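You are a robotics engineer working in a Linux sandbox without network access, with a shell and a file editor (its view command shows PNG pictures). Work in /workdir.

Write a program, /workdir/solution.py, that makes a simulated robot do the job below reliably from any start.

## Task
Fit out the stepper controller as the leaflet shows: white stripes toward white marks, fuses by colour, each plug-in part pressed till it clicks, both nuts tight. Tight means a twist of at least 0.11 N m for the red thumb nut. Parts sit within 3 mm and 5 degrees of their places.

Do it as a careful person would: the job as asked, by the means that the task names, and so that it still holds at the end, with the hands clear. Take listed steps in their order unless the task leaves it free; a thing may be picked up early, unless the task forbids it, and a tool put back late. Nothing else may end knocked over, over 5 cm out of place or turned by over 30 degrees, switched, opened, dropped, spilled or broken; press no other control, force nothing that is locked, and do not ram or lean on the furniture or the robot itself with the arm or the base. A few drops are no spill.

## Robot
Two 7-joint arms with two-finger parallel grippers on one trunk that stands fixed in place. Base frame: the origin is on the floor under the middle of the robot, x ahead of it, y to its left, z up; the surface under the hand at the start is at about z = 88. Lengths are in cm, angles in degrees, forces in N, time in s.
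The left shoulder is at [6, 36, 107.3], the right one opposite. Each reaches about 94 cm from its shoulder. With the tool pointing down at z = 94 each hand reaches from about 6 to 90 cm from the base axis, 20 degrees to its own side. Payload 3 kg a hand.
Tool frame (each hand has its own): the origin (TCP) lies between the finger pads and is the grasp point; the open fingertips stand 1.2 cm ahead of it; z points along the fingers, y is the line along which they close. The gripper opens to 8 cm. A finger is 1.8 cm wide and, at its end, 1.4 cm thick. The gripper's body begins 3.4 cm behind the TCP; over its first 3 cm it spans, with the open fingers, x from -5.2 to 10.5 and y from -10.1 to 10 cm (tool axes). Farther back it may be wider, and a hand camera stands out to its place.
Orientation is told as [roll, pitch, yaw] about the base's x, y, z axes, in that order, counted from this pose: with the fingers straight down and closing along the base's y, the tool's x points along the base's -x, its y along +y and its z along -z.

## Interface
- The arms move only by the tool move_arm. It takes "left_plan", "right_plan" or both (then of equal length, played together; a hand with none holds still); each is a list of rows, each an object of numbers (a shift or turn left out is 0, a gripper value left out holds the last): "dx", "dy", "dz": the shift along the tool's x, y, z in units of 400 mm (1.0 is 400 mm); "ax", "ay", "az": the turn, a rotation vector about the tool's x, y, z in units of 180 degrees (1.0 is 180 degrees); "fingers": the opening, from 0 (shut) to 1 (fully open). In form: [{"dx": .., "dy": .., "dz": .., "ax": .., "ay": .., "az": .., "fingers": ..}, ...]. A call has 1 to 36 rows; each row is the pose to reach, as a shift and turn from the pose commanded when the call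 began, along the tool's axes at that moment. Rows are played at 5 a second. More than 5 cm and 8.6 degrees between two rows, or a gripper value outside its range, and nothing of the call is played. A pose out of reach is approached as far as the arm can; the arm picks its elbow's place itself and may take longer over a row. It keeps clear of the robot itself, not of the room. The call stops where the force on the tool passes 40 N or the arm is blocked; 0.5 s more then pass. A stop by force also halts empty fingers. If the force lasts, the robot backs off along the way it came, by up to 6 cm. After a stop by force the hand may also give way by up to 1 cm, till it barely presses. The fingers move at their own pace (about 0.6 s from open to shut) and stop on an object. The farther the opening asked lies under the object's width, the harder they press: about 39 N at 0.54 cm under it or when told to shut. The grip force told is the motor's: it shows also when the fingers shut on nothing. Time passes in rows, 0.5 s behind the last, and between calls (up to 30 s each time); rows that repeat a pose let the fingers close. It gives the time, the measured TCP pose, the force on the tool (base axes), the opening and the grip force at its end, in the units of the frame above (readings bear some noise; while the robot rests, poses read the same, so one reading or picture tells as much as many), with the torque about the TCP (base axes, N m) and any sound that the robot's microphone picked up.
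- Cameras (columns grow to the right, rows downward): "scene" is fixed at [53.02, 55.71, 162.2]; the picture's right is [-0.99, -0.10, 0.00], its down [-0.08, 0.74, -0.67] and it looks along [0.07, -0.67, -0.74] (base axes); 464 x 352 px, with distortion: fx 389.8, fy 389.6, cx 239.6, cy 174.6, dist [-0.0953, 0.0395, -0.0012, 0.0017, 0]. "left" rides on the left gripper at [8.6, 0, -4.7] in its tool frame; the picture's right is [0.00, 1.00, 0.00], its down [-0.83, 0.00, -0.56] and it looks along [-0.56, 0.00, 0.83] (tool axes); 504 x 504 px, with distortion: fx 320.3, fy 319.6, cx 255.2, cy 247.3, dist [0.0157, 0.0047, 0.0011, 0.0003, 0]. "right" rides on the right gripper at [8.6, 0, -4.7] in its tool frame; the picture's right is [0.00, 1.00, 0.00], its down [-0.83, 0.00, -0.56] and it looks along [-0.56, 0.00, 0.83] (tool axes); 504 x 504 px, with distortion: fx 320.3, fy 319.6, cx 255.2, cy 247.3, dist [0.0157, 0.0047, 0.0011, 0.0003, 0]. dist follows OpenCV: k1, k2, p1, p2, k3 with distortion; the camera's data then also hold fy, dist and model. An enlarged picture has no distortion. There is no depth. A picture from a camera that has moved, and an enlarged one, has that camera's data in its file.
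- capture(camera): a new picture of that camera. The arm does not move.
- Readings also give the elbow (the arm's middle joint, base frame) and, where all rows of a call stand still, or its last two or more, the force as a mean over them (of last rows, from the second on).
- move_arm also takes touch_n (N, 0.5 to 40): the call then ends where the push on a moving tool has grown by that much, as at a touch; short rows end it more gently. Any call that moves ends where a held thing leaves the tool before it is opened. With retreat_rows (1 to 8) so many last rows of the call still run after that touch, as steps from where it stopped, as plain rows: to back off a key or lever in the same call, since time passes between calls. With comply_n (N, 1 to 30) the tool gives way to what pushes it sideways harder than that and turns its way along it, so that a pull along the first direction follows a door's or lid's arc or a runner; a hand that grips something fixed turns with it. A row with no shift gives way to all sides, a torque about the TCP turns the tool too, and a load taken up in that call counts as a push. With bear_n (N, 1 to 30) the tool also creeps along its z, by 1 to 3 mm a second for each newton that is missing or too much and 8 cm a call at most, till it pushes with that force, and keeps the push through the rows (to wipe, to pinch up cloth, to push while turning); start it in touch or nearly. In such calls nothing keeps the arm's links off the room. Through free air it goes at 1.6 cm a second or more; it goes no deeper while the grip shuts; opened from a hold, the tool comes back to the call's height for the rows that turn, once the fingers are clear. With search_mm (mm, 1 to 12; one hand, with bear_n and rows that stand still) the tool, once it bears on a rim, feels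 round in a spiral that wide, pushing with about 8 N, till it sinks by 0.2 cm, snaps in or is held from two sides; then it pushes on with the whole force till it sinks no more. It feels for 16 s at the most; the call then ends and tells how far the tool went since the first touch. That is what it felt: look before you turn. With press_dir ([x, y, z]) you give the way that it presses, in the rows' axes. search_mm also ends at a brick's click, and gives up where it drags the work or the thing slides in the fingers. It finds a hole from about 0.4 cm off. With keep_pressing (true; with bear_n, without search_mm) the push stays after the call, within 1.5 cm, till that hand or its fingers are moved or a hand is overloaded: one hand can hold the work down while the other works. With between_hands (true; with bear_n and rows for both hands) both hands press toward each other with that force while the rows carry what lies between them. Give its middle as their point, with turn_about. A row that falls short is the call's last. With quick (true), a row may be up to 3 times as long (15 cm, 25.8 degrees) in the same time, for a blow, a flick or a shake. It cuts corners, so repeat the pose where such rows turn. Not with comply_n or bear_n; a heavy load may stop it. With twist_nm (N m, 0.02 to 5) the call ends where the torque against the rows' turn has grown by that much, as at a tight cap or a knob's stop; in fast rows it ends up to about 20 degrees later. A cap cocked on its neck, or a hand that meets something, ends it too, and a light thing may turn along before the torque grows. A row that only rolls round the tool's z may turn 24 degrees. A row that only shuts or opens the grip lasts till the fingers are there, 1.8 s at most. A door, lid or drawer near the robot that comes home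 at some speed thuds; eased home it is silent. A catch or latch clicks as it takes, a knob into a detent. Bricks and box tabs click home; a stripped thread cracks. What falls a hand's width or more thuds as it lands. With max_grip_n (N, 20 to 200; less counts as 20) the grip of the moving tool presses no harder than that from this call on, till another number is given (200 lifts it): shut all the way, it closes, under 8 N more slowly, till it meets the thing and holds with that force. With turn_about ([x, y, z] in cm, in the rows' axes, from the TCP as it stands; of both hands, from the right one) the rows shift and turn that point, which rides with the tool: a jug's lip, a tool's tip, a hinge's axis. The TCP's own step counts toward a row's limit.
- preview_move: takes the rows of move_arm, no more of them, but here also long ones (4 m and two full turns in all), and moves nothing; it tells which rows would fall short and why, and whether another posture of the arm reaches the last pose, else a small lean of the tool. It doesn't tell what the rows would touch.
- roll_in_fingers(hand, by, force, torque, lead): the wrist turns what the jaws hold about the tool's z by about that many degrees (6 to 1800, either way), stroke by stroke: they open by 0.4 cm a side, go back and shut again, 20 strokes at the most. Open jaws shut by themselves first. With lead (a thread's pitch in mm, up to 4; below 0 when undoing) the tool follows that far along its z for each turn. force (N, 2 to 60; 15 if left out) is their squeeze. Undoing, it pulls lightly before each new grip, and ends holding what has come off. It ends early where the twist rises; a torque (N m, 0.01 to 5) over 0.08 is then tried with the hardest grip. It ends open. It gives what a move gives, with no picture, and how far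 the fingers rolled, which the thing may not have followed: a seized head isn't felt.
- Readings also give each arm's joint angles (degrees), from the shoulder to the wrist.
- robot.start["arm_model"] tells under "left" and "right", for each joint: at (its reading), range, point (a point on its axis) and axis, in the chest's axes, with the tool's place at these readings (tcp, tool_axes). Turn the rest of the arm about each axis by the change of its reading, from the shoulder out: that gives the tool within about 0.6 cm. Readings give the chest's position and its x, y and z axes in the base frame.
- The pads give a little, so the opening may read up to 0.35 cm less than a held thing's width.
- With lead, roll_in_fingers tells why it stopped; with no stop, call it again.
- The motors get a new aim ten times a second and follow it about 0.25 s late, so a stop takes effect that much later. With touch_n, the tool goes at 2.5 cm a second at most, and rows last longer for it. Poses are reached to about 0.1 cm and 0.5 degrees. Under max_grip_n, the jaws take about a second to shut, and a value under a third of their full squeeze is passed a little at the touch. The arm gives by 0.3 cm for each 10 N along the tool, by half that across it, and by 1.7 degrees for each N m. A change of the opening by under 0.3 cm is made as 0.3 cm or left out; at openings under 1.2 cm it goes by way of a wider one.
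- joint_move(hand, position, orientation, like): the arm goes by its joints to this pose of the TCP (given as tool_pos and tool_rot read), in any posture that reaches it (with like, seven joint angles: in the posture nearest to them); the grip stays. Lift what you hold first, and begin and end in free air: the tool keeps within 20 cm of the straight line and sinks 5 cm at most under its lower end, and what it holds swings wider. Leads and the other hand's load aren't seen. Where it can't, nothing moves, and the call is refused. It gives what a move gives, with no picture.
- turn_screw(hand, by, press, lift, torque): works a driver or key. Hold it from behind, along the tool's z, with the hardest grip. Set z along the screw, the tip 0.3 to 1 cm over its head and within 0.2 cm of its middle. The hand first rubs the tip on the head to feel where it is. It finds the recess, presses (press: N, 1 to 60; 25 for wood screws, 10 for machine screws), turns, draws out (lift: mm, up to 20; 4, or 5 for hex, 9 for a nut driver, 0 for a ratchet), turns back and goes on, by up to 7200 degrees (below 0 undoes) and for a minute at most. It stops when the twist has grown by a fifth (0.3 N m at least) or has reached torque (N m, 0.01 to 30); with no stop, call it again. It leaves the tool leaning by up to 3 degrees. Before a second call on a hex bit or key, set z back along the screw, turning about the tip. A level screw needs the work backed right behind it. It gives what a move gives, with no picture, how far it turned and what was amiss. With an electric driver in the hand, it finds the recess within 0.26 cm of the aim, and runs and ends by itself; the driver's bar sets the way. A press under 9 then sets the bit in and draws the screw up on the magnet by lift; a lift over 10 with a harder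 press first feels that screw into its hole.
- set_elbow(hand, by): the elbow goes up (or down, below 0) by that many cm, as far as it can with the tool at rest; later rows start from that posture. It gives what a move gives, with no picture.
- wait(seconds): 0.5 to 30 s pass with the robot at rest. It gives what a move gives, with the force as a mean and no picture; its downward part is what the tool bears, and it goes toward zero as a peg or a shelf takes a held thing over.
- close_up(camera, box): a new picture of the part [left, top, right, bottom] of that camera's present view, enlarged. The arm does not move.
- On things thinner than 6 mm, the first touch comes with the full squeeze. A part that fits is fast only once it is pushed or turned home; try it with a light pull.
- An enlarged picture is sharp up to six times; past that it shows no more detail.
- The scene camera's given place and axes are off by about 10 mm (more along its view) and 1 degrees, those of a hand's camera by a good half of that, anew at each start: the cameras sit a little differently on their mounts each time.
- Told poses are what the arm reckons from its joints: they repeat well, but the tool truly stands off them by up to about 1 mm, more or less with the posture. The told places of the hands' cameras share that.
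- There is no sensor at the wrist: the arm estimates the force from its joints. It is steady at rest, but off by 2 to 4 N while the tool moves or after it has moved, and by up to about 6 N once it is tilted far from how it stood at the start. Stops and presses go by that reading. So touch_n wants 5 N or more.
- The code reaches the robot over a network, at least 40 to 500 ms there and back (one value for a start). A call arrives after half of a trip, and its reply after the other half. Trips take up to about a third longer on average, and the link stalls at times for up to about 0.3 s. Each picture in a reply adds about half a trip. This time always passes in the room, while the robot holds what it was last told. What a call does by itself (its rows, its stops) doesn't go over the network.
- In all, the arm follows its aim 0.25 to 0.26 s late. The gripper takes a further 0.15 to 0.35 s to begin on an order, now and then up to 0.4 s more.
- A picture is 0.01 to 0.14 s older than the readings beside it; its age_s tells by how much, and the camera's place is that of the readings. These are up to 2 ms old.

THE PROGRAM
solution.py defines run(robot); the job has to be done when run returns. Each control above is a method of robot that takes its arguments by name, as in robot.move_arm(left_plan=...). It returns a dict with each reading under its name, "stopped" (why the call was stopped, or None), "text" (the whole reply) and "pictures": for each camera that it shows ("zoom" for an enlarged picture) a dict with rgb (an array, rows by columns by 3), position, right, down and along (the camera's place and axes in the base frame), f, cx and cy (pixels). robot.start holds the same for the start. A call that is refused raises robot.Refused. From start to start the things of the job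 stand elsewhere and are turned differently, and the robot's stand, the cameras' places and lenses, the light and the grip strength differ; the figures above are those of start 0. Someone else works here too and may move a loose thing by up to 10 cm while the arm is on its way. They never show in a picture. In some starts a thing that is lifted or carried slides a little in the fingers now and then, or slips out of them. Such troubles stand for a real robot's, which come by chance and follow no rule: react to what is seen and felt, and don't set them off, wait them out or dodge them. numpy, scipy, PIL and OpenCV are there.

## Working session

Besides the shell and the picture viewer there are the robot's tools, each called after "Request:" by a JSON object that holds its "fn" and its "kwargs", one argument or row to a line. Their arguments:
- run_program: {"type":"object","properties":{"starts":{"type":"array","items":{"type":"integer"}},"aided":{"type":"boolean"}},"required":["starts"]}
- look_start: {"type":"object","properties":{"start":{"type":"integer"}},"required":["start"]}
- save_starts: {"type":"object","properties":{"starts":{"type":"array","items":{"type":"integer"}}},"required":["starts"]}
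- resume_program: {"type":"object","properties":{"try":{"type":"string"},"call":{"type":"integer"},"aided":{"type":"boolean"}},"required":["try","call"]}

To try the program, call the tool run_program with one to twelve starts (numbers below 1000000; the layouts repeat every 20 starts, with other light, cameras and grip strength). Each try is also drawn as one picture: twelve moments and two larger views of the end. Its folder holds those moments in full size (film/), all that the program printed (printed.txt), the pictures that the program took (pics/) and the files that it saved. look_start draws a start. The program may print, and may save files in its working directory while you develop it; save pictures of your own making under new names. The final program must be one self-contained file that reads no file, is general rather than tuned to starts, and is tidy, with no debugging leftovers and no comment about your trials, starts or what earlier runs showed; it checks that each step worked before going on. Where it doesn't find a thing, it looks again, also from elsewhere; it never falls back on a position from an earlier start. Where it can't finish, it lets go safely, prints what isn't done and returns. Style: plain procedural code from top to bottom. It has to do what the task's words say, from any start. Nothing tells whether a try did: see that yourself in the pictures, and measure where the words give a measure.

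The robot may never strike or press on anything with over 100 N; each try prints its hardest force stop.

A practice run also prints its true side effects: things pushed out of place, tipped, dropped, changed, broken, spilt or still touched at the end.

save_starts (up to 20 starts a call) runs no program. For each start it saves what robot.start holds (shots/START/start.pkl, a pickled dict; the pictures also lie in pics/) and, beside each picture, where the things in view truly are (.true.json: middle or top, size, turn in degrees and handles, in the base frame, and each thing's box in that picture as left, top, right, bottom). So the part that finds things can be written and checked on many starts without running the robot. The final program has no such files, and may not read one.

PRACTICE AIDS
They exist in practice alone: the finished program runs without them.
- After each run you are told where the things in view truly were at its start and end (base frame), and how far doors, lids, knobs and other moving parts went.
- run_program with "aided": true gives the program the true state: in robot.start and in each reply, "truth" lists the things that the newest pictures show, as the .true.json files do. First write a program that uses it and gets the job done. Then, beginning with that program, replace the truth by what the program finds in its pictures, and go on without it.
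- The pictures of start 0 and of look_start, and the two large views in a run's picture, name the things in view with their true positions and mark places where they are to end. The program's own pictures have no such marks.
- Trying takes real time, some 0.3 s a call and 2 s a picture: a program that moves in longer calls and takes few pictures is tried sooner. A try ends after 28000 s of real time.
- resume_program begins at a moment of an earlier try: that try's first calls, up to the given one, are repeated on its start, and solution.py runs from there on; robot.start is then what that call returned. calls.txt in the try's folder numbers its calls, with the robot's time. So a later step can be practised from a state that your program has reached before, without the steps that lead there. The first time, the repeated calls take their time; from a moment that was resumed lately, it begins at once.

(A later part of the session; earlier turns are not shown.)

```bash
cd /workdir && cat src/a_model* src/b_vision*
```

```text
"""Fits out the stepper controller in the order of its leaflet.

Lengths are in cm and poses are 4 x 4 matrices. The board's frame has its origin in the middle of the
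circuit board's top, x along the rows of sockets and y from the fuses to the terminal blocks. A part's
frame has its origin under its foot, with the white stripe toward -y.
"""
from collections import namedtuple
from functools import lru_cache
from itertools import islice

import cv2
import numpy as np
from numpy.linalg import inv, norm
from scipy.ndimage import maximum_filter
from scipy.optimize import least_squares
from scipy.signal import argrelmin
from scipy.spatial.transform import Rotation

# A box, or with depth 0 a cylinder; with no height it is a print.
Solid = namedtuple("Solid", "x y width depth bottom top colour", defaults=[None])

COLUMNS = (5.1, 1.7, -1.7, -5.1)
FUSES = {"red": -7.4, "blue": -4.4, "yellow": -1.4}
STUDS = [Solid(x, 0.3, 0.49, 0, 0, 4.5) for x in (-8, 8)]
SOCKETS = ([Solid(x, 4.4, 2.08, 1.18, 0, 0.7, "green") for x in COLUMNS]
           + [Solid(x, 0.3, 1.58, 2.08, 0, 0.7) for x in COLUMNS]
           + [Solid(x, -3.9, 1.93, 0.72, 0, 0.7, shade) for shade, x in FUSES.items()]
           + [Solid(x, -3.9, 1.58, 1.98, 0, 0.7) for x in (1.8, 5.0)]
           + [Solid(-8, 3.9, 1.68, 3.08, 0, 0.7), Solid(8.1, -3.9, 1.29, 1.29, 0, 0.68), Solid(8.1, -3.9, 0.6, 0, 0.68, 1.75)])
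MARKS = ([Solid(x, 3.55, 1.82, 0.32, 0, 0, "white") for x in COLUMNS]
         + [Solid(x, -1.05, 1.42, 0.37, 0, 0, "white") for x in COLUMNS]
         + [Solid(-8, 2.05, 1.52, 0.37, 0, 0, "white")])
BOARD = MARKS + SOCKETS + STUDS + [Solid(8.2, y, 0.8, 0, 0, 0.6) for y in (3.5, 4.9)]
TRAY_X, TRAY_Y, TRAY_Z, TABLE_Z = 28.7, (-6.45, 13.0), -3.75, -6.15
HOLDER = [Solid(0, 0, 1.93, 0.72, 0, 0.63)]
HOUSING = [Solid(0, 0, 19.6, 12.4, TRAY_Z, 0)]
TRAY = [Solid(0, sum(TRAY_Y) / 2, 2 * TRAY_X, TRAY_Y[1] - TRAY_Y[0], TABLE_Z, TRAY_Z)]
TABLE = [Solid(0, 27.5, 160, 80, TABLE_Z - 4, TABLE_Z)]

# Each colour's hue in degrees, and the least saturation that counts.
HUES = {"red": (1, 0.2), "orange": (20, 0.2), "yellow": (50, 0.2), "green": (131, 0.14), "board": (213, 0.2),
        "blue": (225, 0.2), "purple": (267, 0.11)}

SHAPES = {
    "terminal block": [Solid(0, 0, 1.6, 0.7, 0, 0.58), Solid(0, 0, 2.03, 1.18, 0.58, 1.87, "green"),
                       Solid(0, -0.45, 1.92, 0.25, 1.89, 1.89, "white")]
                      + [Solid(x, 0.07, 0.345, 0, 1.89, 1.89) for x in (-0.75, -0.25, 0.25, 0.75)],
    "driver": [Solid(0, 0, 1.1, 1.6, 0, 0.58), Solid(0, 0, 1.53, 2.09, 0.58, 0.75, "purple"),
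               Solid(0, 0.15, 1.29, 1.4, 0.75, 0.94), Solid(0, -0.87, 1.4, 0.3, 0.75, 0.9, "white")]
              + [Solid(x * 0.29, 0.15, 0.125, 1.4, 0.94, 1.96) for x in range(-2, 3)],
    "module": [Solid(0, 0, 1.2, 2.6, 0, 0.58), Solid(0, 0, 1.8, 3.19, 0.58, 0.74, "dark"),
               Solid(0, 0.25, 1.44, 1.98, 0.74, 1.53), Solid(0, -1.31, 1.5, 0.4, 0.74, 1.03, "white")],
    "knob": [Solid(0, 0, 1.8, 0, 0, 1.5, "dark"), Solid(0, 0, 1.59, 0, 1.5, 1.6), Solid(0, 0, 1.31, 0, 1.6, 1.6)],
    "relay": [Solid(0, 0, 1.1, 1.5, 0, 0.59), Solid(0, 0, 1.51, 1.93, 0.59, 2.11, "orange")],
    "pillar": [Solid(0, 0, 1.4, 0, 0, 3.0, "pale"), Solid(0, 0, 0.65, 0, 3.0, 3.0)],
    "nut": [Solid(0, 0, 1.2, 0, 0, 0.3), Solid(0, 0, 1.6, 0, 0.3, 1.2, "red"), Solid(0, 0, 0.64, 0, 1.2, 1.2)],
    "bridge": [Solid(0, 0, 18, 3.41, 0, 0.3)]
              + [Solid(x, 0, 2.99, 2.99, 0.3, 1.28, "dark") for x in (-3.4, 3.4)]
              + [Solid(x, 0, 2.78, 0, 1.28, 1.28) for x in (-3.4, 3.4)]
              + [Solid(x, 0, 0.58, 0, 0.3, 0.3) for x in (-8, 8)],
    **{shade + " fuse": [Solid(0, 0, 1.81, 0.5, 0.56, 1.8, shade)] + [Solid(x, 0, 0.5, 0.07, 0, 0.56) for x in (-0.46, 0.46)]
       for shade in FUSES},
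}

# period: the turn after which a part looks the same, 0 if it is round. stand: its foot's height in its stand on the tray.
# entry: how far above its seat it first meets the board's counterpart. hold: where the fingertips go (x, y, z).
# widths: what the jaws span along its y and its x.
Part = namedtuple("Part", "period stand entry hold widths")
PARTS = {
    "terminal block": Part(360, 0, 0.65, (0, 0, 1.0), (1.15, 2.07)),
    "driver": Part(360, 0, 0.65, (0, 0.15, 1.1), (1.4, 1.3)),
    "relay": Part(180, 0, 0.65, (0, 0, 1.1), (1.95, 1.55)),
    "nut": Part(0, 0, 1.3, (0, 0, 0.4), (1.6, 1.6)),
    **{shade + " fuse": Part(180, 0.07, 0.65, (0, 0, 0.9), (0.5, 1.89)) for shade in FUSES},
    "knob": Part(0, 0, 1.2, (0, 0, 0.6), (1.8, 1.8)),
    "module": Part(360, 0, 0.65, (0, 0.25, 1.14), (1.96, 1.46)),
    "pillar": Part(0, 0, 4.6, (0, 0, 1.8), (1.4, 1.4)),
    "bridge": Part(180, 0.8, 1.6, (3.4, 0, 0.55), (3.0, 3.0)),
}
ON_STUDS = ("pillar", "bridge", "nut")
NUT_PITCH, NUT_TRAVEL, NUT_TWIST = 0.08, 0.45, 0.16

# The leaflet's steps: each part with its seat (x, y, z) on the board.
STEPS = ([("terminal block", (x, 4.4, 0.1)) for x in COLUMNS]
         + [("knob", (8.1, -3.9, 0.72)), ("module", (-8, 3.9, 0.1))]
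         + [("driver", (x, 0.3, 0.1)) for x in COLUMNS]
         + [(shade + " fuse", (x, -3.9, 0.1)) for shade, x in FUSES.items()]
         + [("relay", (x, -3.9, 0.1)) for x in (1.8, 5.0)]
         + [("pillar", (x, 0.3, 0)) for x in (8, -8)]
         + [("bridge", (0, 0.3, 3.0))]
         + [("nut", (x, 0.3, 3.3)) for x in (-8, 8)])

# The places from which the tray is looked over, and the middles of the pictures that are taken around each.
STATIONS = np.array([(0, 3.3), (19.3, 3.3), (-19.3, 3.3)])
NEAR_TILES = np.array([(x, y) for x in (-4.8, 4.8) for y in (-4.8, 4.8)])
WIDE_TILES = np.array([(x, y) for x in (-9.6, 0, 9.6) for y in (-9.6, 0, 9.6)])
LANES = (-3.9, 4.4)

SHOULDERS = {"left": np.array([6.0, 36.0, 107.3]), "right": np.array([6.0, -36.0, 107.3])}
SIDE = {"left": 1, "right": -1}
DOWN = np.diag([-1.0, 1.0, -1.0, 1.0])
MOUNT = np.array([[0, -0.8268, -0.5625, 8.56], [1, 0, 0, 0], [0, -0.5625, 0.8268, -4.7], [0, 0, 0, 1]])
TIP = 1.2
ARM_REACH = 70.9
STEEP = 32
STILL = [(0, 0)]

state = {}


class Failed(Exception):
    """A step did not work out."""


# ---------------------------------------------------------------- poses

def flat(x=0.0, y=0.0, z=0.0, yaw=0.0):
    """A shift with a turn about z, in degrees."""
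    return nudge([x, y, z, 0, 0, yaw])


def nudge(vector):
    """The pose of a shift and a rotation vector in degrees."""
    pose = np.eye(4)
    pose[:3, :3] = Rotation.from_rotvec(vector[3:6], degrees=True).as_matrix()
    pose[:3, 3] = vector[:3]
    return pose


TWEAKS = np.array([nudge(change) for change in np.eye(6) * 0.1])


def unfold(pose):
    """The shift and the rotation vector of a pose."""
    return np.r_[pose[:3, 3], Rotation.from_matrix(pose[:3, :3]).as_rotvec(degrees=True)]


def carry(pose, points):
    return np.asarray(points, float) @ pose[:3, :3].T + pose[:3, 3]


def raised(pose, height):
    return flat(z=height) @ pose


def yaw_of(pose):
    return np.degrees(np.arctan2(-pose[0, 1], pose[1, 1]))


def wrapped(angle, period=360):
    return (angle + period / 2) % period - period / 2


def tilt_of(pose):
    return np.degrees(np.arccos(np.clip(pose[2, 2], -1, 1)))


def lean_of(tool):
    return 180 - tilt_of(tool)


def apart(first, second):
    return norm(first[:2, 3] - second[:2, 3])


def turn_between(first, second):
    return norm(unfold(inv(first) @ second)[3:])


# ---------------------------------------------------------------- shapes

def skin(solids):
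    """Points all over the boxes around these solids."""
    points = []
    for x, y, width, depth, bottom, top, _ in solids:
        size = np.array([width, depth or width, top - bottom])
        grid = np.stack(np.meshgrid(*[np.linspace(-0.5, 0.5, int(side / 0.55) + 2) for side in size]), -1).reshape(-1, 3)
        points.append(grid[(abs(grid) == 0.5).any(1)] * size + [x, y, (top + bottom) / 2])
    return np.vstack(points)


def beside(points, solid):
    """How far the points lie outside a solid's ground plan."""
    local = points[:, :2] - [solid.x, solid.y]
    if solid.depth:
        return (abs(local) - [solid.width / 2, solid.depth / 2]).max(1)
    return norm(local, axis=1) - solid.width / 2


def gap(points, things):
    """How near the points come to any of the things, which are (pose, solids); 1.3 cm at most."""
    least = 1.3
    for pose, solids in things:
        local = carry(inv(pose), points)
        local = local[local[:, 2] < max(solid.top for solid in solids) + least]
        for solid in solids:
            off = np.maximum(local[:, 2] - solid.top, solid.bottom - local[:, 2])
            if solid.top > solid.bottom and (off < least).any():
                least = min(least, np.maximum(beside(local[off < least], solid), off[off < least]).min())
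    return least


def centre_of(kind):
    """A part's centre of mass, roughly."""
    solids = SHAPES[kind]
    return np.average([(s.x, s.y, (s.top + s.bottom) / 2) for s in solids], 0,
                      [s.width * (s.depth or s.width) * (s.top - s.bottom) for s in solids])


@lru_cache(None)
def rests(kind):
    """The poses in which a part stays put on the plane z = 0, with its centre over the origin; upright first."""
    found = [flat(z=PARTS[kind].stand)]
    if kind == "bridge":
        return found + [flat()]
    points = skin(SHAPES[kind])
    for turn in range(0, PARTS[kind].period or 1, 90):
        last = 170 if turn or kind == "pillar" else 183
        poses = [nudge([0, 0, 0, 0, tilt, 0]) @ flat(yaw=turn) @ flat(*-centre_of(kind)) for tilt in range(50, last)]
        heights = np.array([-carry(pose, points)[:, 2].min() for pose in poses])
        found += [raised(poses[k], heights[k]) for k in argrelmin(heights, order=5)[0]]
    return found


def ends_of(kind, pose):
    """A pose, and for a pillar also the one with its ends swapped."""
    return [pose, pose @ nudge([0, 0, SHAPES[kind][0].top, 0, 180, 0])] if kind == "pillar" else [pose]


def likes(kind, pose):
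    """The poses in which a part looks as it does in this one."""
    return [end @ flat(yaw=turn) for end in ends_of(kind, pose) for turn in range(0, 360, PARTS[kind].period or 30)]


def nearest_like(kind, pose, model):
    """Of the poses in which a part looks as it does in this one, that which is turned most like the model."""
    pose = min(ends_of(kind, pose), key=lambda end: tilt_of(inv(end) @ model))
    change, period = inv(pose) @ model, PARTS[kind].period
    spin = np.degrees(np.arctan2(change[1, 0] - change[0, 1], change[0, 0] + change[1, 1]))
    return pose @ flat(yaw=period * round(spin / period) if period else spin)


# ---------------------------------------------------------------- matching shapes to pictures

def told_camera(picture):
    u, _, vt = np.linalg.svd(np.stack([picture["right"], picture["down"], picture["along"]], 1))
    pose = np.eye(4)
    pose[:3, :3], pose[:3, 3] = u @ vt, picture["position"]
    return pose


def make_view(picture, hand):
    rgb = (np.asarray(picture["rgb"]) * state[hand]["gains"]).astype(np.float32)
    told = told_camera(picture)
    return {"told": told, "camera": told @ state[hand]["mount"], "f": picture["f"], "rgb": rgb,
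            "centre": np.array([picture["cx"], picture["cy"]]), "size": np.array(rgb.shape[1::-1]),
            "tones": cv2.GaussianBlur(np.log(rgb + 40) * 100, (0, 0), 1.0), "maps": {}, "blockers": []}


def screened(view, *things):
    """The view with the fingers and these things, each (pose, solids), standing in the way."""
    return {**view, "blockers": [view["fingers"], *things]}


def project(view, points):
    seen = carry(inv(view["camera"]), points)
    return seen[..., :2] / np.maximum(seen[..., 2:], 0.5) * view["f"] + view["centre"]


def in_picture(view, pixels):
    return ((pixels > 3) & (pixels < view["size"] - 4)).all(-1)


def pixels_per_cm(view, pose):
    return view["f"] / max(carry(inv(view["camera"]), pose[:3, 3])[2], 5)


def sample(image, pixels):
    pixels = pixels.astype(np.float32)
    return cv2.remap(image, pixels[..., 0], pixels[..., 1], cv2.INTER_LINEAR)


def hidden(points, eye, solids):
    """Which points lie behind or inside the solids, as seen from the eye."""
    x, y, width, depth, bottom, top = np.reshape([solid[:6] for solid in solids], (-1, 6)).T[..., None]
    halves = np.array([width, np.where(depth, depth, width), top - bottom]) / 2 - 0.015
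    start = points.T[:, None] - [x, y, (top + bottom) / 2]
    ray = (eye - points).T[:, None] + 1e-9
    middle, half = -start / ray, halves / abs(ray)
    enter, leave = (middle - half).max(0), (middle + half).min(0)
    a, b = ray[0] ** 2 + ray[1] ** 2, start[0] * ray[0] + start[1] * ray[1]
    root = np.sqrt(np.maximum(b * b - a * (start[0] ** 2 + start[1] ** 2 - halves[0] ** 2), 0))
    enter = np.where(depth, enter, np.maximum(enter, (-b - root) / a))
    leave = np.where(depth, leave, np.minimum(leave, (-b + root) / a))
    return (np.maximum(enter, 0) < np.minimum(leave, 1)).any(0)


def visible(view, solids, pose, points):
    eye = view["camera"][:3, 3]
    world = carry(pose, points)
    keep = in_picture(view, project(view, world))
    for place, others in [(pose, solids), *view["blockers"]]:
        back = inv(place)
        keep[keep] = ~hidden(carry(back, world[keep]), carry(back, eye), others)
    return keep


def along_line(start, end, step):
    """Rows of a point on a line and the line's direction."""
    way = np.subtract(end, start)
    count = max(2, round(norm(way) / step))
    return np.c_[start + np.arange(1, count)[:, None] / count * way, np.tile(way / norm(way), (count - 1, 1))]


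@lru_cache(None)
def edges_of(solids, step):
    """Rows of a point and a direction, along the boxes' edges and round the cylinders' ends."""
    rows = []
    for x, y, width, depth, bottom, top, _ in solids:
        if depth:
            corners = np.array([[-1, -1], [1, -1], [1, 1], [-1, 1]]) * [width / 2, depth / 2] + [x, y]
            rows += [along_line((*corners[k - 1], z), (*corners[k], z), step) for z in {bottom, top} for k in range(4)]
            rows += [along_line((*corner, bottom), (*corner, top), step) for corner in corners if top > bottom]
        else:
            angle = np.linspace(0, 2 * np.pi, int(np.pi * width / step) + 3, endpoint=False)
            cos, sin, none = np.cos(angle), np.sin(angle), 0 * angle
            rows += [np.c_[x + cos * width / 2, y + sin * width / 2, none + z, -sin, cos, none] for z in {bottom, top}]
    return np.vstack(rows)


def outline(view, solids, pose, step):
    """Points along the edges of a shape that are in sight, and the edges' directions, in its frame."""
    eye = carry(inv(pose), view["camera"][:3, 3])
    rows = [edges_of(tuple(solids), step)]
    for x, y, width, depth, bottom, top, _ in solids:
        if top > bottom and not depth:
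            spread = np.arccos(min(1, width / 2 / np.hypot(eye[0] - x, eye[1] - y)))
            angle = np.arctan2(eye[1] - y, eye[0] - x) + np.array([spread, -spread])
            sides = np.c_[np.cos(angle), np.sin(angle)] * width / 2 + [x, y]
            rows += [along_line((*side, bottom), (*side, top), step) for side in sides]
    rows = np.vstack(rows)
    rows = rows[visible(view, solids, pose, rows[:, :3])]
    return rows[:, :3], rows[:, 3:]


def paintwork(view, solids, pose):
    """For each colour of a shape, evenly spread points of that colour that are in sight, in its frame."""
    eye = carry(inv(pose), view["camera"][:3, 3])
    chance = np.random.default_rng(0)
    spots = {}
    for x, y, width, depth, bottom, top, colour in solids:
        if colour is None:
            continue
        middle, size = np.array([x, y, (top + bottom) / 2]), np.array([width, depth or width, top - bottom])
        sight = (eye - middle) / norm(eye - middle)
        areas = np.roll(size, 1) * np.roll(size, 2) * abs(sight)
        faces = np.repeat([0, 1, 2], np.round(areas * min(100, 240 / areas.sum())).astype(int))
        points = chance.uniform(-0.5, 0.5, (len(faces), 3)) * np.maximum(size - 0.08, 0)
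        points[np.arange(len(faces)), faces] = np.copysign(size / 2, sight)[faces]
        if not depth:
            points[:, :2] /= np.maximum(norm(points[:, :2], axis=1, keepdims=True) / (width / 2), 1)
        spots.setdefault(colour, []).append(points + middle)
    spots = {colour: np.vstack(points) for colour, points in spots.items()}
    return {colour: points[visible(view, solids, pose, points)] for colour, points in spots.items()}


def colour_map(view, colour):
    """How well each pixel suits a colour, from 0 to 1."""
    if colour not in view["maps"]:
        hue, richness, light = cv2.split(cv2.cvtColor(cv2.GaussianBlur(view["rgb"], (0, 0), 0.8), cv2.COLOR_RGB2HSV))
        if colour in HUES:
            middle, least = HUES[colour]
            suits = np.exp(-0.5 * (wrapped(hue - middle) / 14) ** 2) * np.clip(richness / least - 1, 0, 1)
        else:
            small = cv2.resize(light, (63, 63), interpolation=cv2.INTER_AREA).astype(np.uint8)
            ratio = light / (cv2.resize(cv2.medianBlur(small, 31), light.shape[::-1]) + 1.0)
            low, high = {"dark": (0.75, 0.5), "white": (1.0, 1.3), "pale": (0.55, 0.95)}[colour]
            suits = np.clip((ratio - low) / (high - low), 0, 1)
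            suits = suits * np.clip(3 - richness * (4.5 if colour == "dark" else 9), 0, 1)
        view["maps"][colour] = suits.astype(np.float32)
    return view["maps"][colour]


def edge_map(view, blur):
    """The picture's edges as vectors of twice their angle, spread over so many pixels."""
    blur = max(1.0, round(blur * 2) / 2)
    if blur not in view["maps"]:
        gx, gy = (cv2.Sobel(view["tones"], cv2.CV_32F, *order) / 8 for order in ((1, 0), (0, 1)))
        doubled = np.dstack([(gx * gx - gy * gy).mean(2), 2 * (gx * gy).mean(2)])
        power = norm(doubled, axis=2) + 1e-6
        floor = max(0.7, 3 * np.sqrt(np.median(power)))
        ridge = cv2.Canny((gx * 50).astype(np.int16), (gy * 50).astype(np.int16), 35 * floor, 60 * floor,
                          L2gradient=True) > 0
        field = doubled * (ridge / (power + floor ** 2))[..., None]
        field = cv2.GaussianBlur(field.astype(np.float32), (0, 0), blur) * blur * 2.5
        view["maps"][blur] = field / np.maximum(norm(field, axis=2, keepdims=True), 1)
    return view["maps"][blur]


def edge_normals(view, pose, points, ways):
    pixels = project(view, carry(pose, points))
    along = project(view, carry(pose, points + 0.01 * ways)) - pixels
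    return pixels, along[:, ::-1] * [-1, 1] / (norm(along, axis=1, keepdims=True) + 1e-9)


def moved(pose, anchor, change):
    """The pose after a shift and turn that are told in the anchor's frame."""
    return anchor @ nudge(change) @ inv(anchor) @ pose


def scores(view, solids, pose, anchor, changes, blur):
    """How well the shape's edges and its colours suit the picture after each of these small changes."""
    step = max(0.07, blur * 2) * (2 if len(solids) > 12 else 1)
    points, ways = outline(view, solids, pose, step)
    if len(points) < 10:
        return np.zeros((2, len(changes)))
    cells = np.round(project(view, carry(pose, points)) / (0.7 * step * pixels_per_cm(view, pose)))
    distinct = np.unique(cells @ [1, 1j], return_index=True)[1]
    points, ways = points[distinct], ways[distinct]
    tweaked = anchor @ TWEAKS @ inv(anchor) @ pose

    def shifted(spots):
        pixels = project(view, carry(pose, spots))
        slopes = np.stack([project(view, carry(other, spots)) - pixels for other in tweaked]) * 10
        return pixels.astype(np.float32) + np.tensordot(changes.astype(np.float32), slopes.astype(np.float32), 1)

    nx, ny = edge_normals(view, pose, points, ways)[1].T
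    found = sample(edge_map(view, blur * pixels_per_cm(view, pose)), shifted(points))
    edges = (found[..., 0] @ (nx * nx - ny * ny) + found[..., 1] @ (2 * nx * ny)) / len(points)
    colours, weights = [np.zeros(len(changes))], [1e-6]
    for colour, spots in paintwork(view, solids, pose).items():
        if len(spots):
            colours.append(sample(colour_map(view, colour), shifted(spots[::1 + len(spots) // 60])).mean(1))
            weights.append(min(len(spots), 40))
    return np.array([edges, np.average(colours, 0, weights)])


def merit(view, solids, pose):
    """How well a shape at this pose suits the picture, up to 1."""
    edges, colours = scores(view, solids, pose, pose, np.zeros((1, 6)), 0.035)[:, 0]
    return max(edges, 0) * (0.3 + 0.7 * colours)


def evidence(views, solids, pose):
    """The mean merit over these pictures, in which a shape counts for less where much of it is hidden."""
    shares = [len(outline(view, solids, pose, 0.15)[0]) / (len(outline({**view, "blockers": []}, solids, pose, 0.15)[0]) + 1)
              for view in views]
    return np.dot(shares, [merit(view, solids, pose) for view in views]) / max(sum(shares), 0.6 * len(views))


def nearest_edges(view, pose, points, ways, reach):
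    """For each point the best edge within so many pixels: its place, the way across it, and a weight."""
    pixels, normals = edge_normals(view, pose, points, ways)
    steps = np.arange(-reach - 1.5, reach + 1.6, 0.5)
    line = pixels[:, None] + steps[:, None] * normals[:, None]
    tones = sample(view["tones"], line)
    slope = norm(tones[:, 2:] - tones[:, :-2], axis=2)
    before, middle, after, steps = slope[:, :-2], slope[:, 1:-1], slope[:, 2:], steps[2:-2]
    peaks = np.where((middle >= after) & (middle > before) & in_picture(view, line[:, 2:-2]), middle, 0)
    best = (np.arange(len(points)), (np.sqrt(peaks) * np.exp(-1.4 * (steps / reach) ** 2)).argmax(1))
    offset = steps[best[1]] + np.clip(0.25 * (before - after)[best]
                                      / np.minimum((before - 2 * middle + after)[best], -1e-6), -0.5, 0.5)
    return pixels + offset[:, None] * normals, normals, np.clip((peaks[best] - 1.5) / 5, 0, 1)


def fit(view, solids, pose, doubt, anchor=None, expected=None):
    """Moves a pose, by a millimetre or so, till the shape's edges lie on the picture's.

    doubt tells how far it may be from the expected pose along and about each axis of the anchor.
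    """
    scale = pixels_per_cm(view, pose)
    anchor = flat(*pose[:3, 3]) if anchor is None else anchor
    expected = pose if expected is None else expected
    doubt = np.maximum(doubt, 1e-3)
    change = unfold(inv(anchor) @ pose @ inv(expected) @ anchor)
    for reach in (0.08, 0.06, 0.04, 0.04):
        points, ways = outline(view, solids, pose, 0.15 if len(solids) > 12 else 0.08)
        if len(points) < 10:
            break
        reach = max(2.0, reach * scale)
        targets, normals, weights = nearest_edges(view, pose, points, ways, reach)
        weights = weights / (0.012 * scale) * np.sqrt((2 * len(solids) + 20) / len(points))

        def misses(vector):
            across = ((project(view, carry(moved(expected, anchor, vector), points)) - targets) * normals).sum(1)
            soft = reach / 3 * np.sign(across) * np.sqrt(np.log1p((3 * across / reach) ** 2))
            return np.r_[soft * weights, vector / doubt]

        change = least_squares(misses, change, x_scale=doubt, max_nfev=10).x
        pose = moved(expected, anchor, change)
    return pose


def best_change(views, solids, pose, anchor, changes, blur):
    """Tries a pose with each of the changes, and gives (score, pose) for that which suits the pictures best."""
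    score = sum([1, 0.5] @ scores(view, solids, pose, anchor, changes, blur) for view in views)
    return score.max(), moved(pose, anchor, changes[score.argmax()])


def climb(views, solids, pose, spread, anchor=None):
    """Tries ever smaller random changes of a pose and keeps those that suit the pictures best."""
    chance = np.random.default_rng(1)
    for blur, share in ((0.08, 1.0), (0.06, 0.6), (0.04, 0.35), (0.03, 0.15)):
        changes = np.r_[np.zeros((1, 6)), chance.normal(size=(1200, 6)) * spread * share]
        pose = best_change(views, solids, pose, flat(*pose[:3, 3]) if anchor is None else anchor, changes, blur)[1]
    return pose


def shifts(span, step, rises=(0,)):
    """Changes that cover a level square, at each of these heights."""
    line = np.arange(-span, span + step / 2, step)
    return np.array([(x, y, z, 0, 0, 0) for x in line for y in line for z in rises])


def slide(views, solids, guesses, span, step, rises=(0,)):
    """Slides each guess around and gives (score, pose) where they suit best, best first."""
    changes = shifts(span, step, rises)
    return best_first(best_change(views, solids, guess, flat(*guess[:3, 3]), changes, 0.8 * step) for guess in guesses)


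def refine(view, solids, pose, spread):
    return fit(view, solids, climb([view], solids, pose, spread), 2 * np.array(spread))


def best_first(found):
    return sorted(found, key=lambda item: -item[0])
```

```bash
cd /workdir && cat src/c_motion* src/d_board* src/e_search*
```

```text
# ---------------------------------------------------------------- moving and looking

def call(control, **arguments):
    try:
        state["reply"] = getattr(state["robot"], control)(**arguments)
    except state["robot"].Refused as refusal:
        raise Failed(f"{control} was refused: {refusal}") from refusal
    return state["reply"]


def reading(hand):
    pose = np.eye(4)
    pose[:3, :3] = Rotation.from_euler("xyz", state["reply"][hand + "_tool_rot"], degrees=True).as_matrix()
    pose[:3, 3] = state["reply"][hand + "_tool_pos"]
    return pose @ DOWN


def measured(hand):
    """The tool's pose as read, less the offset that the reading had at the last picture."""
    return reading(hand) @ state[hand]["offset"]


def told_mount(hand):
    """The camera's pose on the hand as the robot tells it; it may stand further along its axis than drawn."""
    told = inv(reading(hand)) @ told_camera(state["reply"]["pictures"][hand])
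    return MOUNT @ flat(z=(told[2, 3] - MOUNT[2, 3]) / MOUNT[2, 2])


def heard(sound):
    return any(line.startswith("heard") and sound in line for line in state["reply"]["text"].splitlines())


def opening(hand):
    return state["reply"][hand + "_gripper_width"]


def aim(hand):
    return state[hand]["aim"]


def tray_of(hand):
    """The tray's frame as this hand sees it: the pose that the board had at first."""
    return state[hand]["tray"]


def board_of(hand):
    return tray_of(hand) @ state["drift"]


def other(hand):
    return "left" if hand == "right" else "right"


def wrist_turn(hand, pose):
    """The tool's heading, counted within the turn that this wrist can make."""
    middle = -65 * SIDE[hand]
    return middle + wrapped(yaw_of(pose) - middle)


def stretch(hand, pose):
    """How far the wrist lies from the shoulder."""
    axis = pose[:3, 2]
    away = pose[:3, 3] - 20.7 * axis - SHOULDERS[hand]
    return np.hypot(away @ axis, norm(np.cross(away, axis)) - 8.8)


def reachable(hand, pose):
    """Whether the arm gets there; a hand that leans far has to point ahead with its camera on top."""
    if lean_of(pose) > STEEP and (lean_of(pose) > 101 or pose[2, 0] < 0 or pose[1, 1] > -0.97):
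        return False
    return abs(wrist_turn(hand, pose) + 65 * SIDE[hand]) <= 135 and stretch(hand, pose) <= ARM_REACH


def drawn_in(hand, pose):
    """The pose, shifted toward the shoulder as far as the arm's length needs."""
    toward = SHOULDERS[hand][:2] - pose[:2, 3]
    while stretch(hand, pose) > ARM_REACH:
        pose = flat(*(0.2 * toward / norm(toward))) @ pose
    return pose


def between(hand, start, end, pace):
    """Poses that lead from start to end, a row apart."""
    first, last = wrist_turn(hand, start), wrist_turn(hand, end)
    lean = unfold(inv(flat(yaw=-first) @ start) @ flat(yaw=-last) @ end) * [0, 0, 0, 1, 1, 1]
    shift = end[:3, 3] - start[:3, 3]
    count = int(max(norm(shift) / pace, (abs(last - first) + norm(lean)) / 8)) + 1
    poses = []
    for share in np.arange(1, count + 1) / count:
        pose = flat(yaw=share * (last - first)) @ start @ nudge(share * lean)
        pose[:3, 3] = start[:3, 3] + share * shift
        poses.append(pose)
    return poses


def move(hand, waypoints, fingers=None, pace=4.0, **options):
    """Leads the tool through the waypoints and lets it come to rest. Tells whether it got to the last one."""
    poses = [aim(hand)]
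    for waypoint in waypoints:
        poses += between(hand, poses[-1], waypoint, pace)
    poses += [poses[-1]] * (0 if "bear_n" in options else 3)
    for first in range(1, len(poses), 36):
        rows = []
        for pose in poses[first:first + 36]:
            change = unfold(inv(aim(hand)) @ pose) / [40, 40, 40, 180, 180, 180]
            rows.append(dict(zip(("dx", "dy", "dz", "ax", "ay", "az"), change.tolist())))
            if fingers is not None:
                rows[-1]["fingers"] = float(np.clip(fingers / 8, 0, 1))
        reply = call("move_arm", **{hand + "_plan": rows}, **options)
        miss = unfold(inv(pose) @ measured(hand))
        if reply["stopped"] or norm(miss[:3]) > 0.6 or norm(miss[3:]) > 3 or "bear_n" in options:
            state[hand]["aim"] = measured(hand)
            return False
        state[hand]["aim"] = pose
    return True


def grip(hand, width, **options):
    move(hand, [aim(hand)], width, **options)
    return opening(hand)


def way_up(hand, pose, height):
    """Poses that lead straight up to this height and there bring a leaning hand back to pointing down."""
    above = drawn_in(hand, raised(pose, max(0, height - pose[2, 3])))
    if lean_of(pose) <= STEEP:
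        return [above]
    return [above, drawn_in(hand, flat(*above[:3, 3], yaw_of(above)) @ DOWN)]


def travel(hand, goal, fingers=None, pace=4.0):
    """Goes up, across above the studs, and down."""
    clear = tray_of(hand)[2, 3] + 5.2 + TIP
    if not move(hand, [*way_up(hand, aim(hand), clear), *way_up(hand, goal, clear)[::-1], goal], fingers, pace):
        raise Failed(f"the {hand} hand did not get where it was sent")


def park(hand):
    """Takes a hand out of the other's way."""
    rest = flat(36, 46 * SIDE[hand], 116, -45 * SIDE[hand]) @ DOWN
    if norm(aim(hand)[:3, 3] - rest[:3, 3]) > 3:
        move(hand, [*way_up(hand, aim(hand), 106), rest])


def camera_pose(heading, lean, target, distance):
    """The tool pose whose camera looks at the target from this far."""
    pose = flat(yaw=heading) @ nudge([0, 0, 0, *lean, 0]) @ DOWN
    pose[:3, 3] = target - carry(pose @ MOUNT, [0, 0, distance])
    return pose


def fingers_of(hand):
    """The two fingers, as (pose, solids)."""
    half = opening(hand) / 2
    return (aim(hand), [Solid(0, side * (half + thick / 2 - 0.04), 2.0, thick, top, tip)
                        for side in (-1, 1) for thick, top, tip in ((1.6, -0.6, TIP), (2.7, -6, -0.6))])


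def look(hand, target, half):
    """An enlarged picture of what lies within half cm of the target."""
    whole = state["robot"].start["pictures"][hand]
    seen = carry(inv(aim(hand) @ state[hand]["lens"] @ state[hand]["mount"]), target)
    size = np.clip(half * whole["f"] / seen[2], 42, 250)
    middle = np.clip(seen[:2] / seen[2] * whole["f"] + [whole["cx"], whole["cy"]], size, 503 - size)
    box = np.r_[middle - size, middle + size].round().astype(int).tolist()
    view = make_view(state["robot"].close_up(camera=hand, box=box)["pictures"]["zoom"], hand)
    view["tool"] = state[hand]["aim"] = view["told"] @ inv(state[hand]["lens"])
    view["fingers"] = fingers_of(hand)
    state[hand]["offset"] = inv(reading(hand)) @ view["tool"]
    return view


# ---------------------------------------------------------------- the board and the cameras

def on_level(view, pixels, height):
    """Where these pixels' rays meet a level plane."""
    rays = np.c_[(pixels - view["centre"]) / view["f"], np.ones(len(pixels))] @ view["camera"][:3, :3].T
    eye = view["camera"][:3, 3]
    return eye + rays * ((height - eye[2]) / np.minimum(rays[:, 2], -0.05))[:, None]


def board_guesses(view, height):
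    """Rough poses of the blue patches that are about as large as the circuit board."""
    blue = (cv2.blur(colour_map(view, "board"), (3, 3)) > 0.3).astype(np.uint8)
    guesses = []
    for rim in cv2.findContours(blue, cv2.RETR_EXTERNAL, cv2.CHAIN_APPROX_SIMPLE)[0]:
        points = on_level(view, rim[:, 0].astype(float), height)[:, :2].astype(np.float32)
        middle, (length, width), angle = cv2.minAreaRect(points)
        if length < width:
            length, width, angle = width, length, angle + 90
        if 13 < length < 25 and 8 < width < 16:
            guesses += [flat(*middle, height + rise, angle + turn + flip)
                        for rise in (-1.4, 0, 1.4) for turn in (-4, -2, 0, 2, 4) for flip in (0, 180)]
    return guesses


def match_board(view, guesses, step, spread):
    """The best pose for the board near these guesses, as (merit, pose)."""
    poses = [refine(view, BOARD, pose, spread) for _, pose in slide([view], BOARD, guesses, 3.0, step)[:3]]
    return best_first((merit(view, BOARD, pose), pose) for pose in poses)[0]


def find_board():
    """Looks over the bench from one place after another till the board is found."""
    park("left")
    for x, y, z in ((48, -2, 120), (44, -16, 122), (44, 10, 122), (56, -8, 120), (36, -2, 122)):
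        move("right", [drawn_in("right", flat(x, y, z) @ DOWN)])
        view = look("right", carry(aim("right") @ MOUNT, [0, -2, 36]), 24)
        guesses = board_guesses(view, 94.0)
        if guesses:
            score, pose = match_board(view, guesses, 0.2, [0.2, 0.2, 0.4, 0.5, 0.5, 1])
            if score > 0.12:
                return flat(*pose[:3, 3], yaw_of(pose))
    raise Failed("the controller's board was not found")


def calibrate(hand):
    """Finds how this hand's camera sits on its mount, and the board's pose, from several views of the board."""
    park(other(hand))
    side, board = SIDE[hand], tray_of(hand)
    middle = carry(board, [-1, 0.5, 0])
    sights, whites = [], []
    for heading, lean, distance in ((0, (0, 0), 21), (0, (0, -22), 25), (45, (0, 0), 21), (-45, (0, 0), 21),
                                    (-90, (0, -18), 24), (-90, (0, 0), 21)):
        travel(hand, drawn_in(hand, camera_pose(yaw_of(board) + 90 + side * heading, lean, middle, distance)))
        view = look(hand, middle, 9)
        guesses = [raised(board, rise) @ flat(yaw=turn) for rise in (-1.5, -0.75, 0, 0.75, 1.5) for turn in (-1.5, 0, 1.5)]
        score, pose = match_board(view, guesses, 0.15, [0.15, 0.15, 0.3, 0.6, 0.6, 0.7])
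        if score > 0.3:
            points = outline(view, BOARD, pose, 0.8)[0]
            sights.append((view, points, project(view, carry(pose, points))))
            whites.append(sample(view["rgb"], project(view, carry(pose, paintwork(view, BOARD, pose)["white"]))[None])[0])
    if len(sights) < 4:
        raise Failed(f"the {hand} camera could not be checked against the board")

    def misses(vector):
        pose = board @ flat(*vector[6:])
        return np.concatenate([(project({**view, "camera": view["told"] @ nudge(vector[:6])}, carry(pose, points))
                                - pixels).ravel() for view, points, pixels in sights])

    answer = least_squares(misses, np.zeros(10), loss="soft_l1").x
    white = np.median(np.vstack(whites), 0)
    state[hand]["gains"] = white.mean() / white
    state[hand]["mount"] = nudge(answer[:6])
    state[hand]["tray"] = board @ flat(*answer[6:])


# ---------------------------------------------------------------- finding the loose parts

def fitted_solids():
    """The parts that are on the board, in its frame."""
    return [solid._replace(x=solid.x + x, y=solid.y + y, bottom=solid.bottom + z, top=solid.top + z)
            for kind, (x, y, z) in STEPS[:state["done"]] for solid in SHAPES[kind]]


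def controller():
    return HOUSING + SOCKETS + STUDS + fitted_solids()


def level_at(points):
    """The height of the board, the tray or the table under these points of the tray's frame."""
    levels = np.full(np.shape(points)[:-1], TABLE_Z)
    for frame, (solid,) in ((np.eye(4), TRAY), (state["drift"], HOUSING)):
        inside = abs(carry(inv(frame), points)[..., :2] - [solid.x, solid.y]) < [solid.width / 2, solid.depth / 2]
        levels = np.where(inside.all(-1), solid.top, levels)
    return levels


def place_of(kind, pose):
    """The point of the board, tray or table under a part's centre."""
    centre = carry(pose, centre_of(kind))
    return np.r_[centre[:2], level_at(centre)]


def loose_things(parts):
    return [(pose, SHAPES[kind]) for kind, pose in parts]


def obstacles():
    """All that is known to be there, as (pose, solids) in the tray's frame."""
    return [(np.eye(4), TRAY + TABLE), (state["drift"], controller())] + loose_things(state["loose"])


def could_rest(kind, pose):
    """Whether a part at this pose has something under it and is not inside anything."""
    points = skin(SHAPES[kind])
    core = 0.5 * (centre_of(kind) + points)
    return gap(carry(pose, core), obstacles()) > 0 and gap(carry(pose, points), obstacles()) < 1.0


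def showing(kind, pose):
    """A loose part's shape, less what its stand hides."""
    in_holder = "fuse" in kind and tilt_of(pose) < 20
    return SHAPES[kind][:1] if in_holder else SHAPES[kind]


def span_of(kind):
    """Half the width of a picture that shows a part with some room around it."""
    return 10 if kind == "bridge" else 3


def turned(kind, rest, step=15):
    """A pose at all the turns about the vertical that look different."""
    whole = 360 if 20 < tilt_of(rest) < 160 else PARTS[kind].period
    return [flat(yaw=turn) @ rest for turn in range(0, whole or 1, 3 if kind == "bridge" else step)]


def attitudes(kind):
    """Poses of a part any way up, with its centre at the origin."""
    return [pose for tilt in range(0, 1 if kind == "bridge" else 181, 30)
            for turn in range(0, PARTS[kind].period if tilt % 180 and PARTS[kind].period else 1, 30)
            for pose in turned(kind, nudge([0, 0, 0, 0, tilt, 0]) @ flat(yaw=turn) @ flat(*-centre_of(kind)), 20)]


def different(kind, rough, count):
    """The poses of the best few (score, pose) that differ from each other in their attitude."""
    kept = []
    for _, pose in best_first(rough):
        if len(kept) < count and all(abs(tilt_of(pose) - tilt_of(known)) > 10
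                                     or turn_between(nearest_like(kind, pose, known), known) > 40 for known in kept):
            kept.append(pose)
    return kept


def likeliest(views, hand, kind, poses):
    """The pose that the pictures bear out best, as (evidence, pose in the tray's frame); in doubt an upright one."""
    back = inv(tray_of(hand))
    found = [(evidence(views, showing(kind, pose), pose) * could_rest(kind, back @ pose), back @ pose) for pose in poses]
    return max(found, key=lambda item: item[0] * (1 if tilt_of(item[1]) < 20 else 0.85))


def match(view, hand, kind, place):
    """The best pose for a part that rests flat near this place, as (evidence, pose in the tray's frame)."""
    anchor, poses = tray_of(hand) @ flat(*place), []
    rough = [item for rest in rests(kind)
             for item in slide([view], showing(kind, rest), [anchor @ pose for pose in turned(kind, rest)], 0.9, 0.1)]
    view = screened(view, (board_of(hand), controller()))
    for pose in different(kind, rough, 5):
        turn = 1.5 if kind == "bridge" else 4 if PARTS[kind].period else 0
        spread = [0.08, 0.08, 0.003, 0, 0, turn] if tilt_of(pose) < 20 else [0.08, 0.08, 0.02, 1.5, 1.5, 4]
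        poses.append(refine(view, showing(kind, pose), pose, spread))
    return likeliest([view], hand, kind, poses)


def match_freely(views, hand, kind, place):
    """As match, from several pictures, for a part that may also lean or lie on something."""
    anchor, poses = tray_of(hand) @ flat(*place), []
    rough = slide(views, SHAPES[kind], [anchor @ pose for pose in attitudes(kind)], 1.25, 0.25, np.arange(0.3, 3, 0.3))
    views = [screened(view, (board_of(hand), controller())) for view in views]
    for pose in different(kind, rough, 10):
        for share in (1, 0.6, 0.3):
            spread = share * np.repeat([0.15, 3 if kind == "bridge" else 9], 3)
            pose = climb(views, showing(kind, pose), pose, spread, flat(*carry(pose, centre_of(kind))))
        poses.append(pose)
    return likeliest(views, hand, kind, poses)


def missing(kind):
    """Whether a part of this kind is still to be fitted whose place is not known."""
    return sum(name == kind for name, _ in STEPS[state["done"]:]) > sum(name == kind for name, _ in state["loose"])


def is_known(point, room):
    """Whether a known part, loose or fitted, has its centre this near to a point."""
    parts = state["loose"] + [(kind, state["drift"] @ flat(*seat)) for kind, seat in STEPS[:state["done"]]]
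    return any(norm(carry(pose, centre_of(kind))[:2] - point[:2]) < room for kind, pose in parts)


def sightings(view, hand, kind, middle, anyhow):
    """What may be parts of this kind around the middle of a picture, as (evidence, pose), likeliest first.

    They are taken to stand on the tray, or with anyhow to lie any way up on the board, the tray or the table.
    """
    changes = shifts(9.9 if kind == "bridge" else 5.25, 0.15)
    places = changes[:, :3] + [*middle, 0]
    levels, found = level_at(places), []
    for level in set(levels) & ({0, TRAY_Z, TABLE_Z} if anyhow else {TRAY_Z}):
        anchor, best = tray_of(hand) @ flat(*middle, level), np.zeros(len(places))
        for rest in rests(kind)[:None if anyhow else 1]:
            for pose in turned(kind, rest):
                edges, colours = scores(view, showing(kind, pose), anchor @ pose, anchor, changes, 0.12)
                best = np.maximum(best, edges * (0.3 + 0.7 * colours) * (levels == level))
        peaks = (best == maximum_filter(best.reshape(round(len(best) ** 0.5), -1), 17).ravel()) & (best > 0.25)
        found += [(best[k], np.r_[places[k, :2], level]) for k in np.flatnonzero(peaks)]
    new = [place for _, place in best_first(found) if not is_known(place, 1.2) and not is_empty(place)]
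    return best_first(match(view, hand, kind, place) for place in new[:4])


def is_empty(place):
    return any(norm(place - empty) < 1.0 for empty in state["empty"])


def hover(place, heading):
    """Takes the nearer hand's camera over a place, as far as that is over the tray, and tells which hand it is."""
    hand = "left" if carry(tray_of("left"), [*place[:2], 0])[1] > 0 else "right"
    tray = tray_of(hand)
    park(other(hand))
    middle = carry(tray, [*np.clip(place[:2], -np.array([24, 4]), [24, 4]), TRAY_Z + 1])
    travel(hand, drawn_in(hand, camera_pose(yaw_of(tray) + 90 - heading * SIDE[hand], (0, 8), middle, 25)), 8)
    return hand


def look_at(hand, place, half):
    return look(hand, carry(tray_of(hand), [*place[:2], level_at(np.r_[place[:2], 0]) + 1]), half)


def survey():
    """Notes the parts that stand on the tray."""
    for station in STATIONS:
        hand = hover(station, 0)
        small = [kind for kind in PARTS if kind != "bridge"]
        for tile, kinds, half in [(station, ["bridge"], 14)] + [(tile, small, 7) for tile in station + NEAR_TILES]:
            view = look_at(hand, tile, half) if any(map(missing, kinds)) else None
            for kind in filter(missing, kinds):
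                for score, pose in sightings(view, hand, kind, tile, False):
                    if score > 0.33 and tilt_of(pose) < 20 and missing(kind) and could_rest(kind, pose):
                        state["loose"].append((kind, pose))


def inspect(kind, place):
    """Looks at a place from three sides and notes the part that lies there. Tells whether there is one."""
    views = []
    for heading in (0, 70, -45):
        hand = hover(place, heading)
        views.append(look_at(hand, place, span_of(kind)))
    score, pose = match_freely(views, hand, kind, place)
    if score < 0.3:
        state["empty"].append(place)
        return False
    state["loose"].append((kind, pose))
    return True


def search(kind, last):
    """Looks for a part where it was last, then over the tray and the table around it, from several sides."""
    stations = sorted(STATIONS, key=lambda station: norm(station - last))
    stops = [(last, 0, np.zeros((1, 2)))]
    stops += [(station, heading, tiles) for heading, tiles in ((0, NEAR_TILES), (70, WIDE_TILES), (-40, WIDE_TILES))
              for station in stations]
    for station, heading, tiles in stops:
        hand, found = hover(station, heading), []
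        for tile in sorted(station + tiles, key=lambda tile: norm(tile - last)):
            if all(score < 0.55 for score, _ in found):
                found += sightings(look_at(hand, tile, span_of(kind) + 4), hand, kind, tile, True)
        for score, pose in best_first(found)[:3]:
            if score > 0.25 and not is_empty(place_of(kind, pose)) and inspect(kind, place_of(kind, pose)):
                return
    raise Failed(f"no {kind} was found")
```

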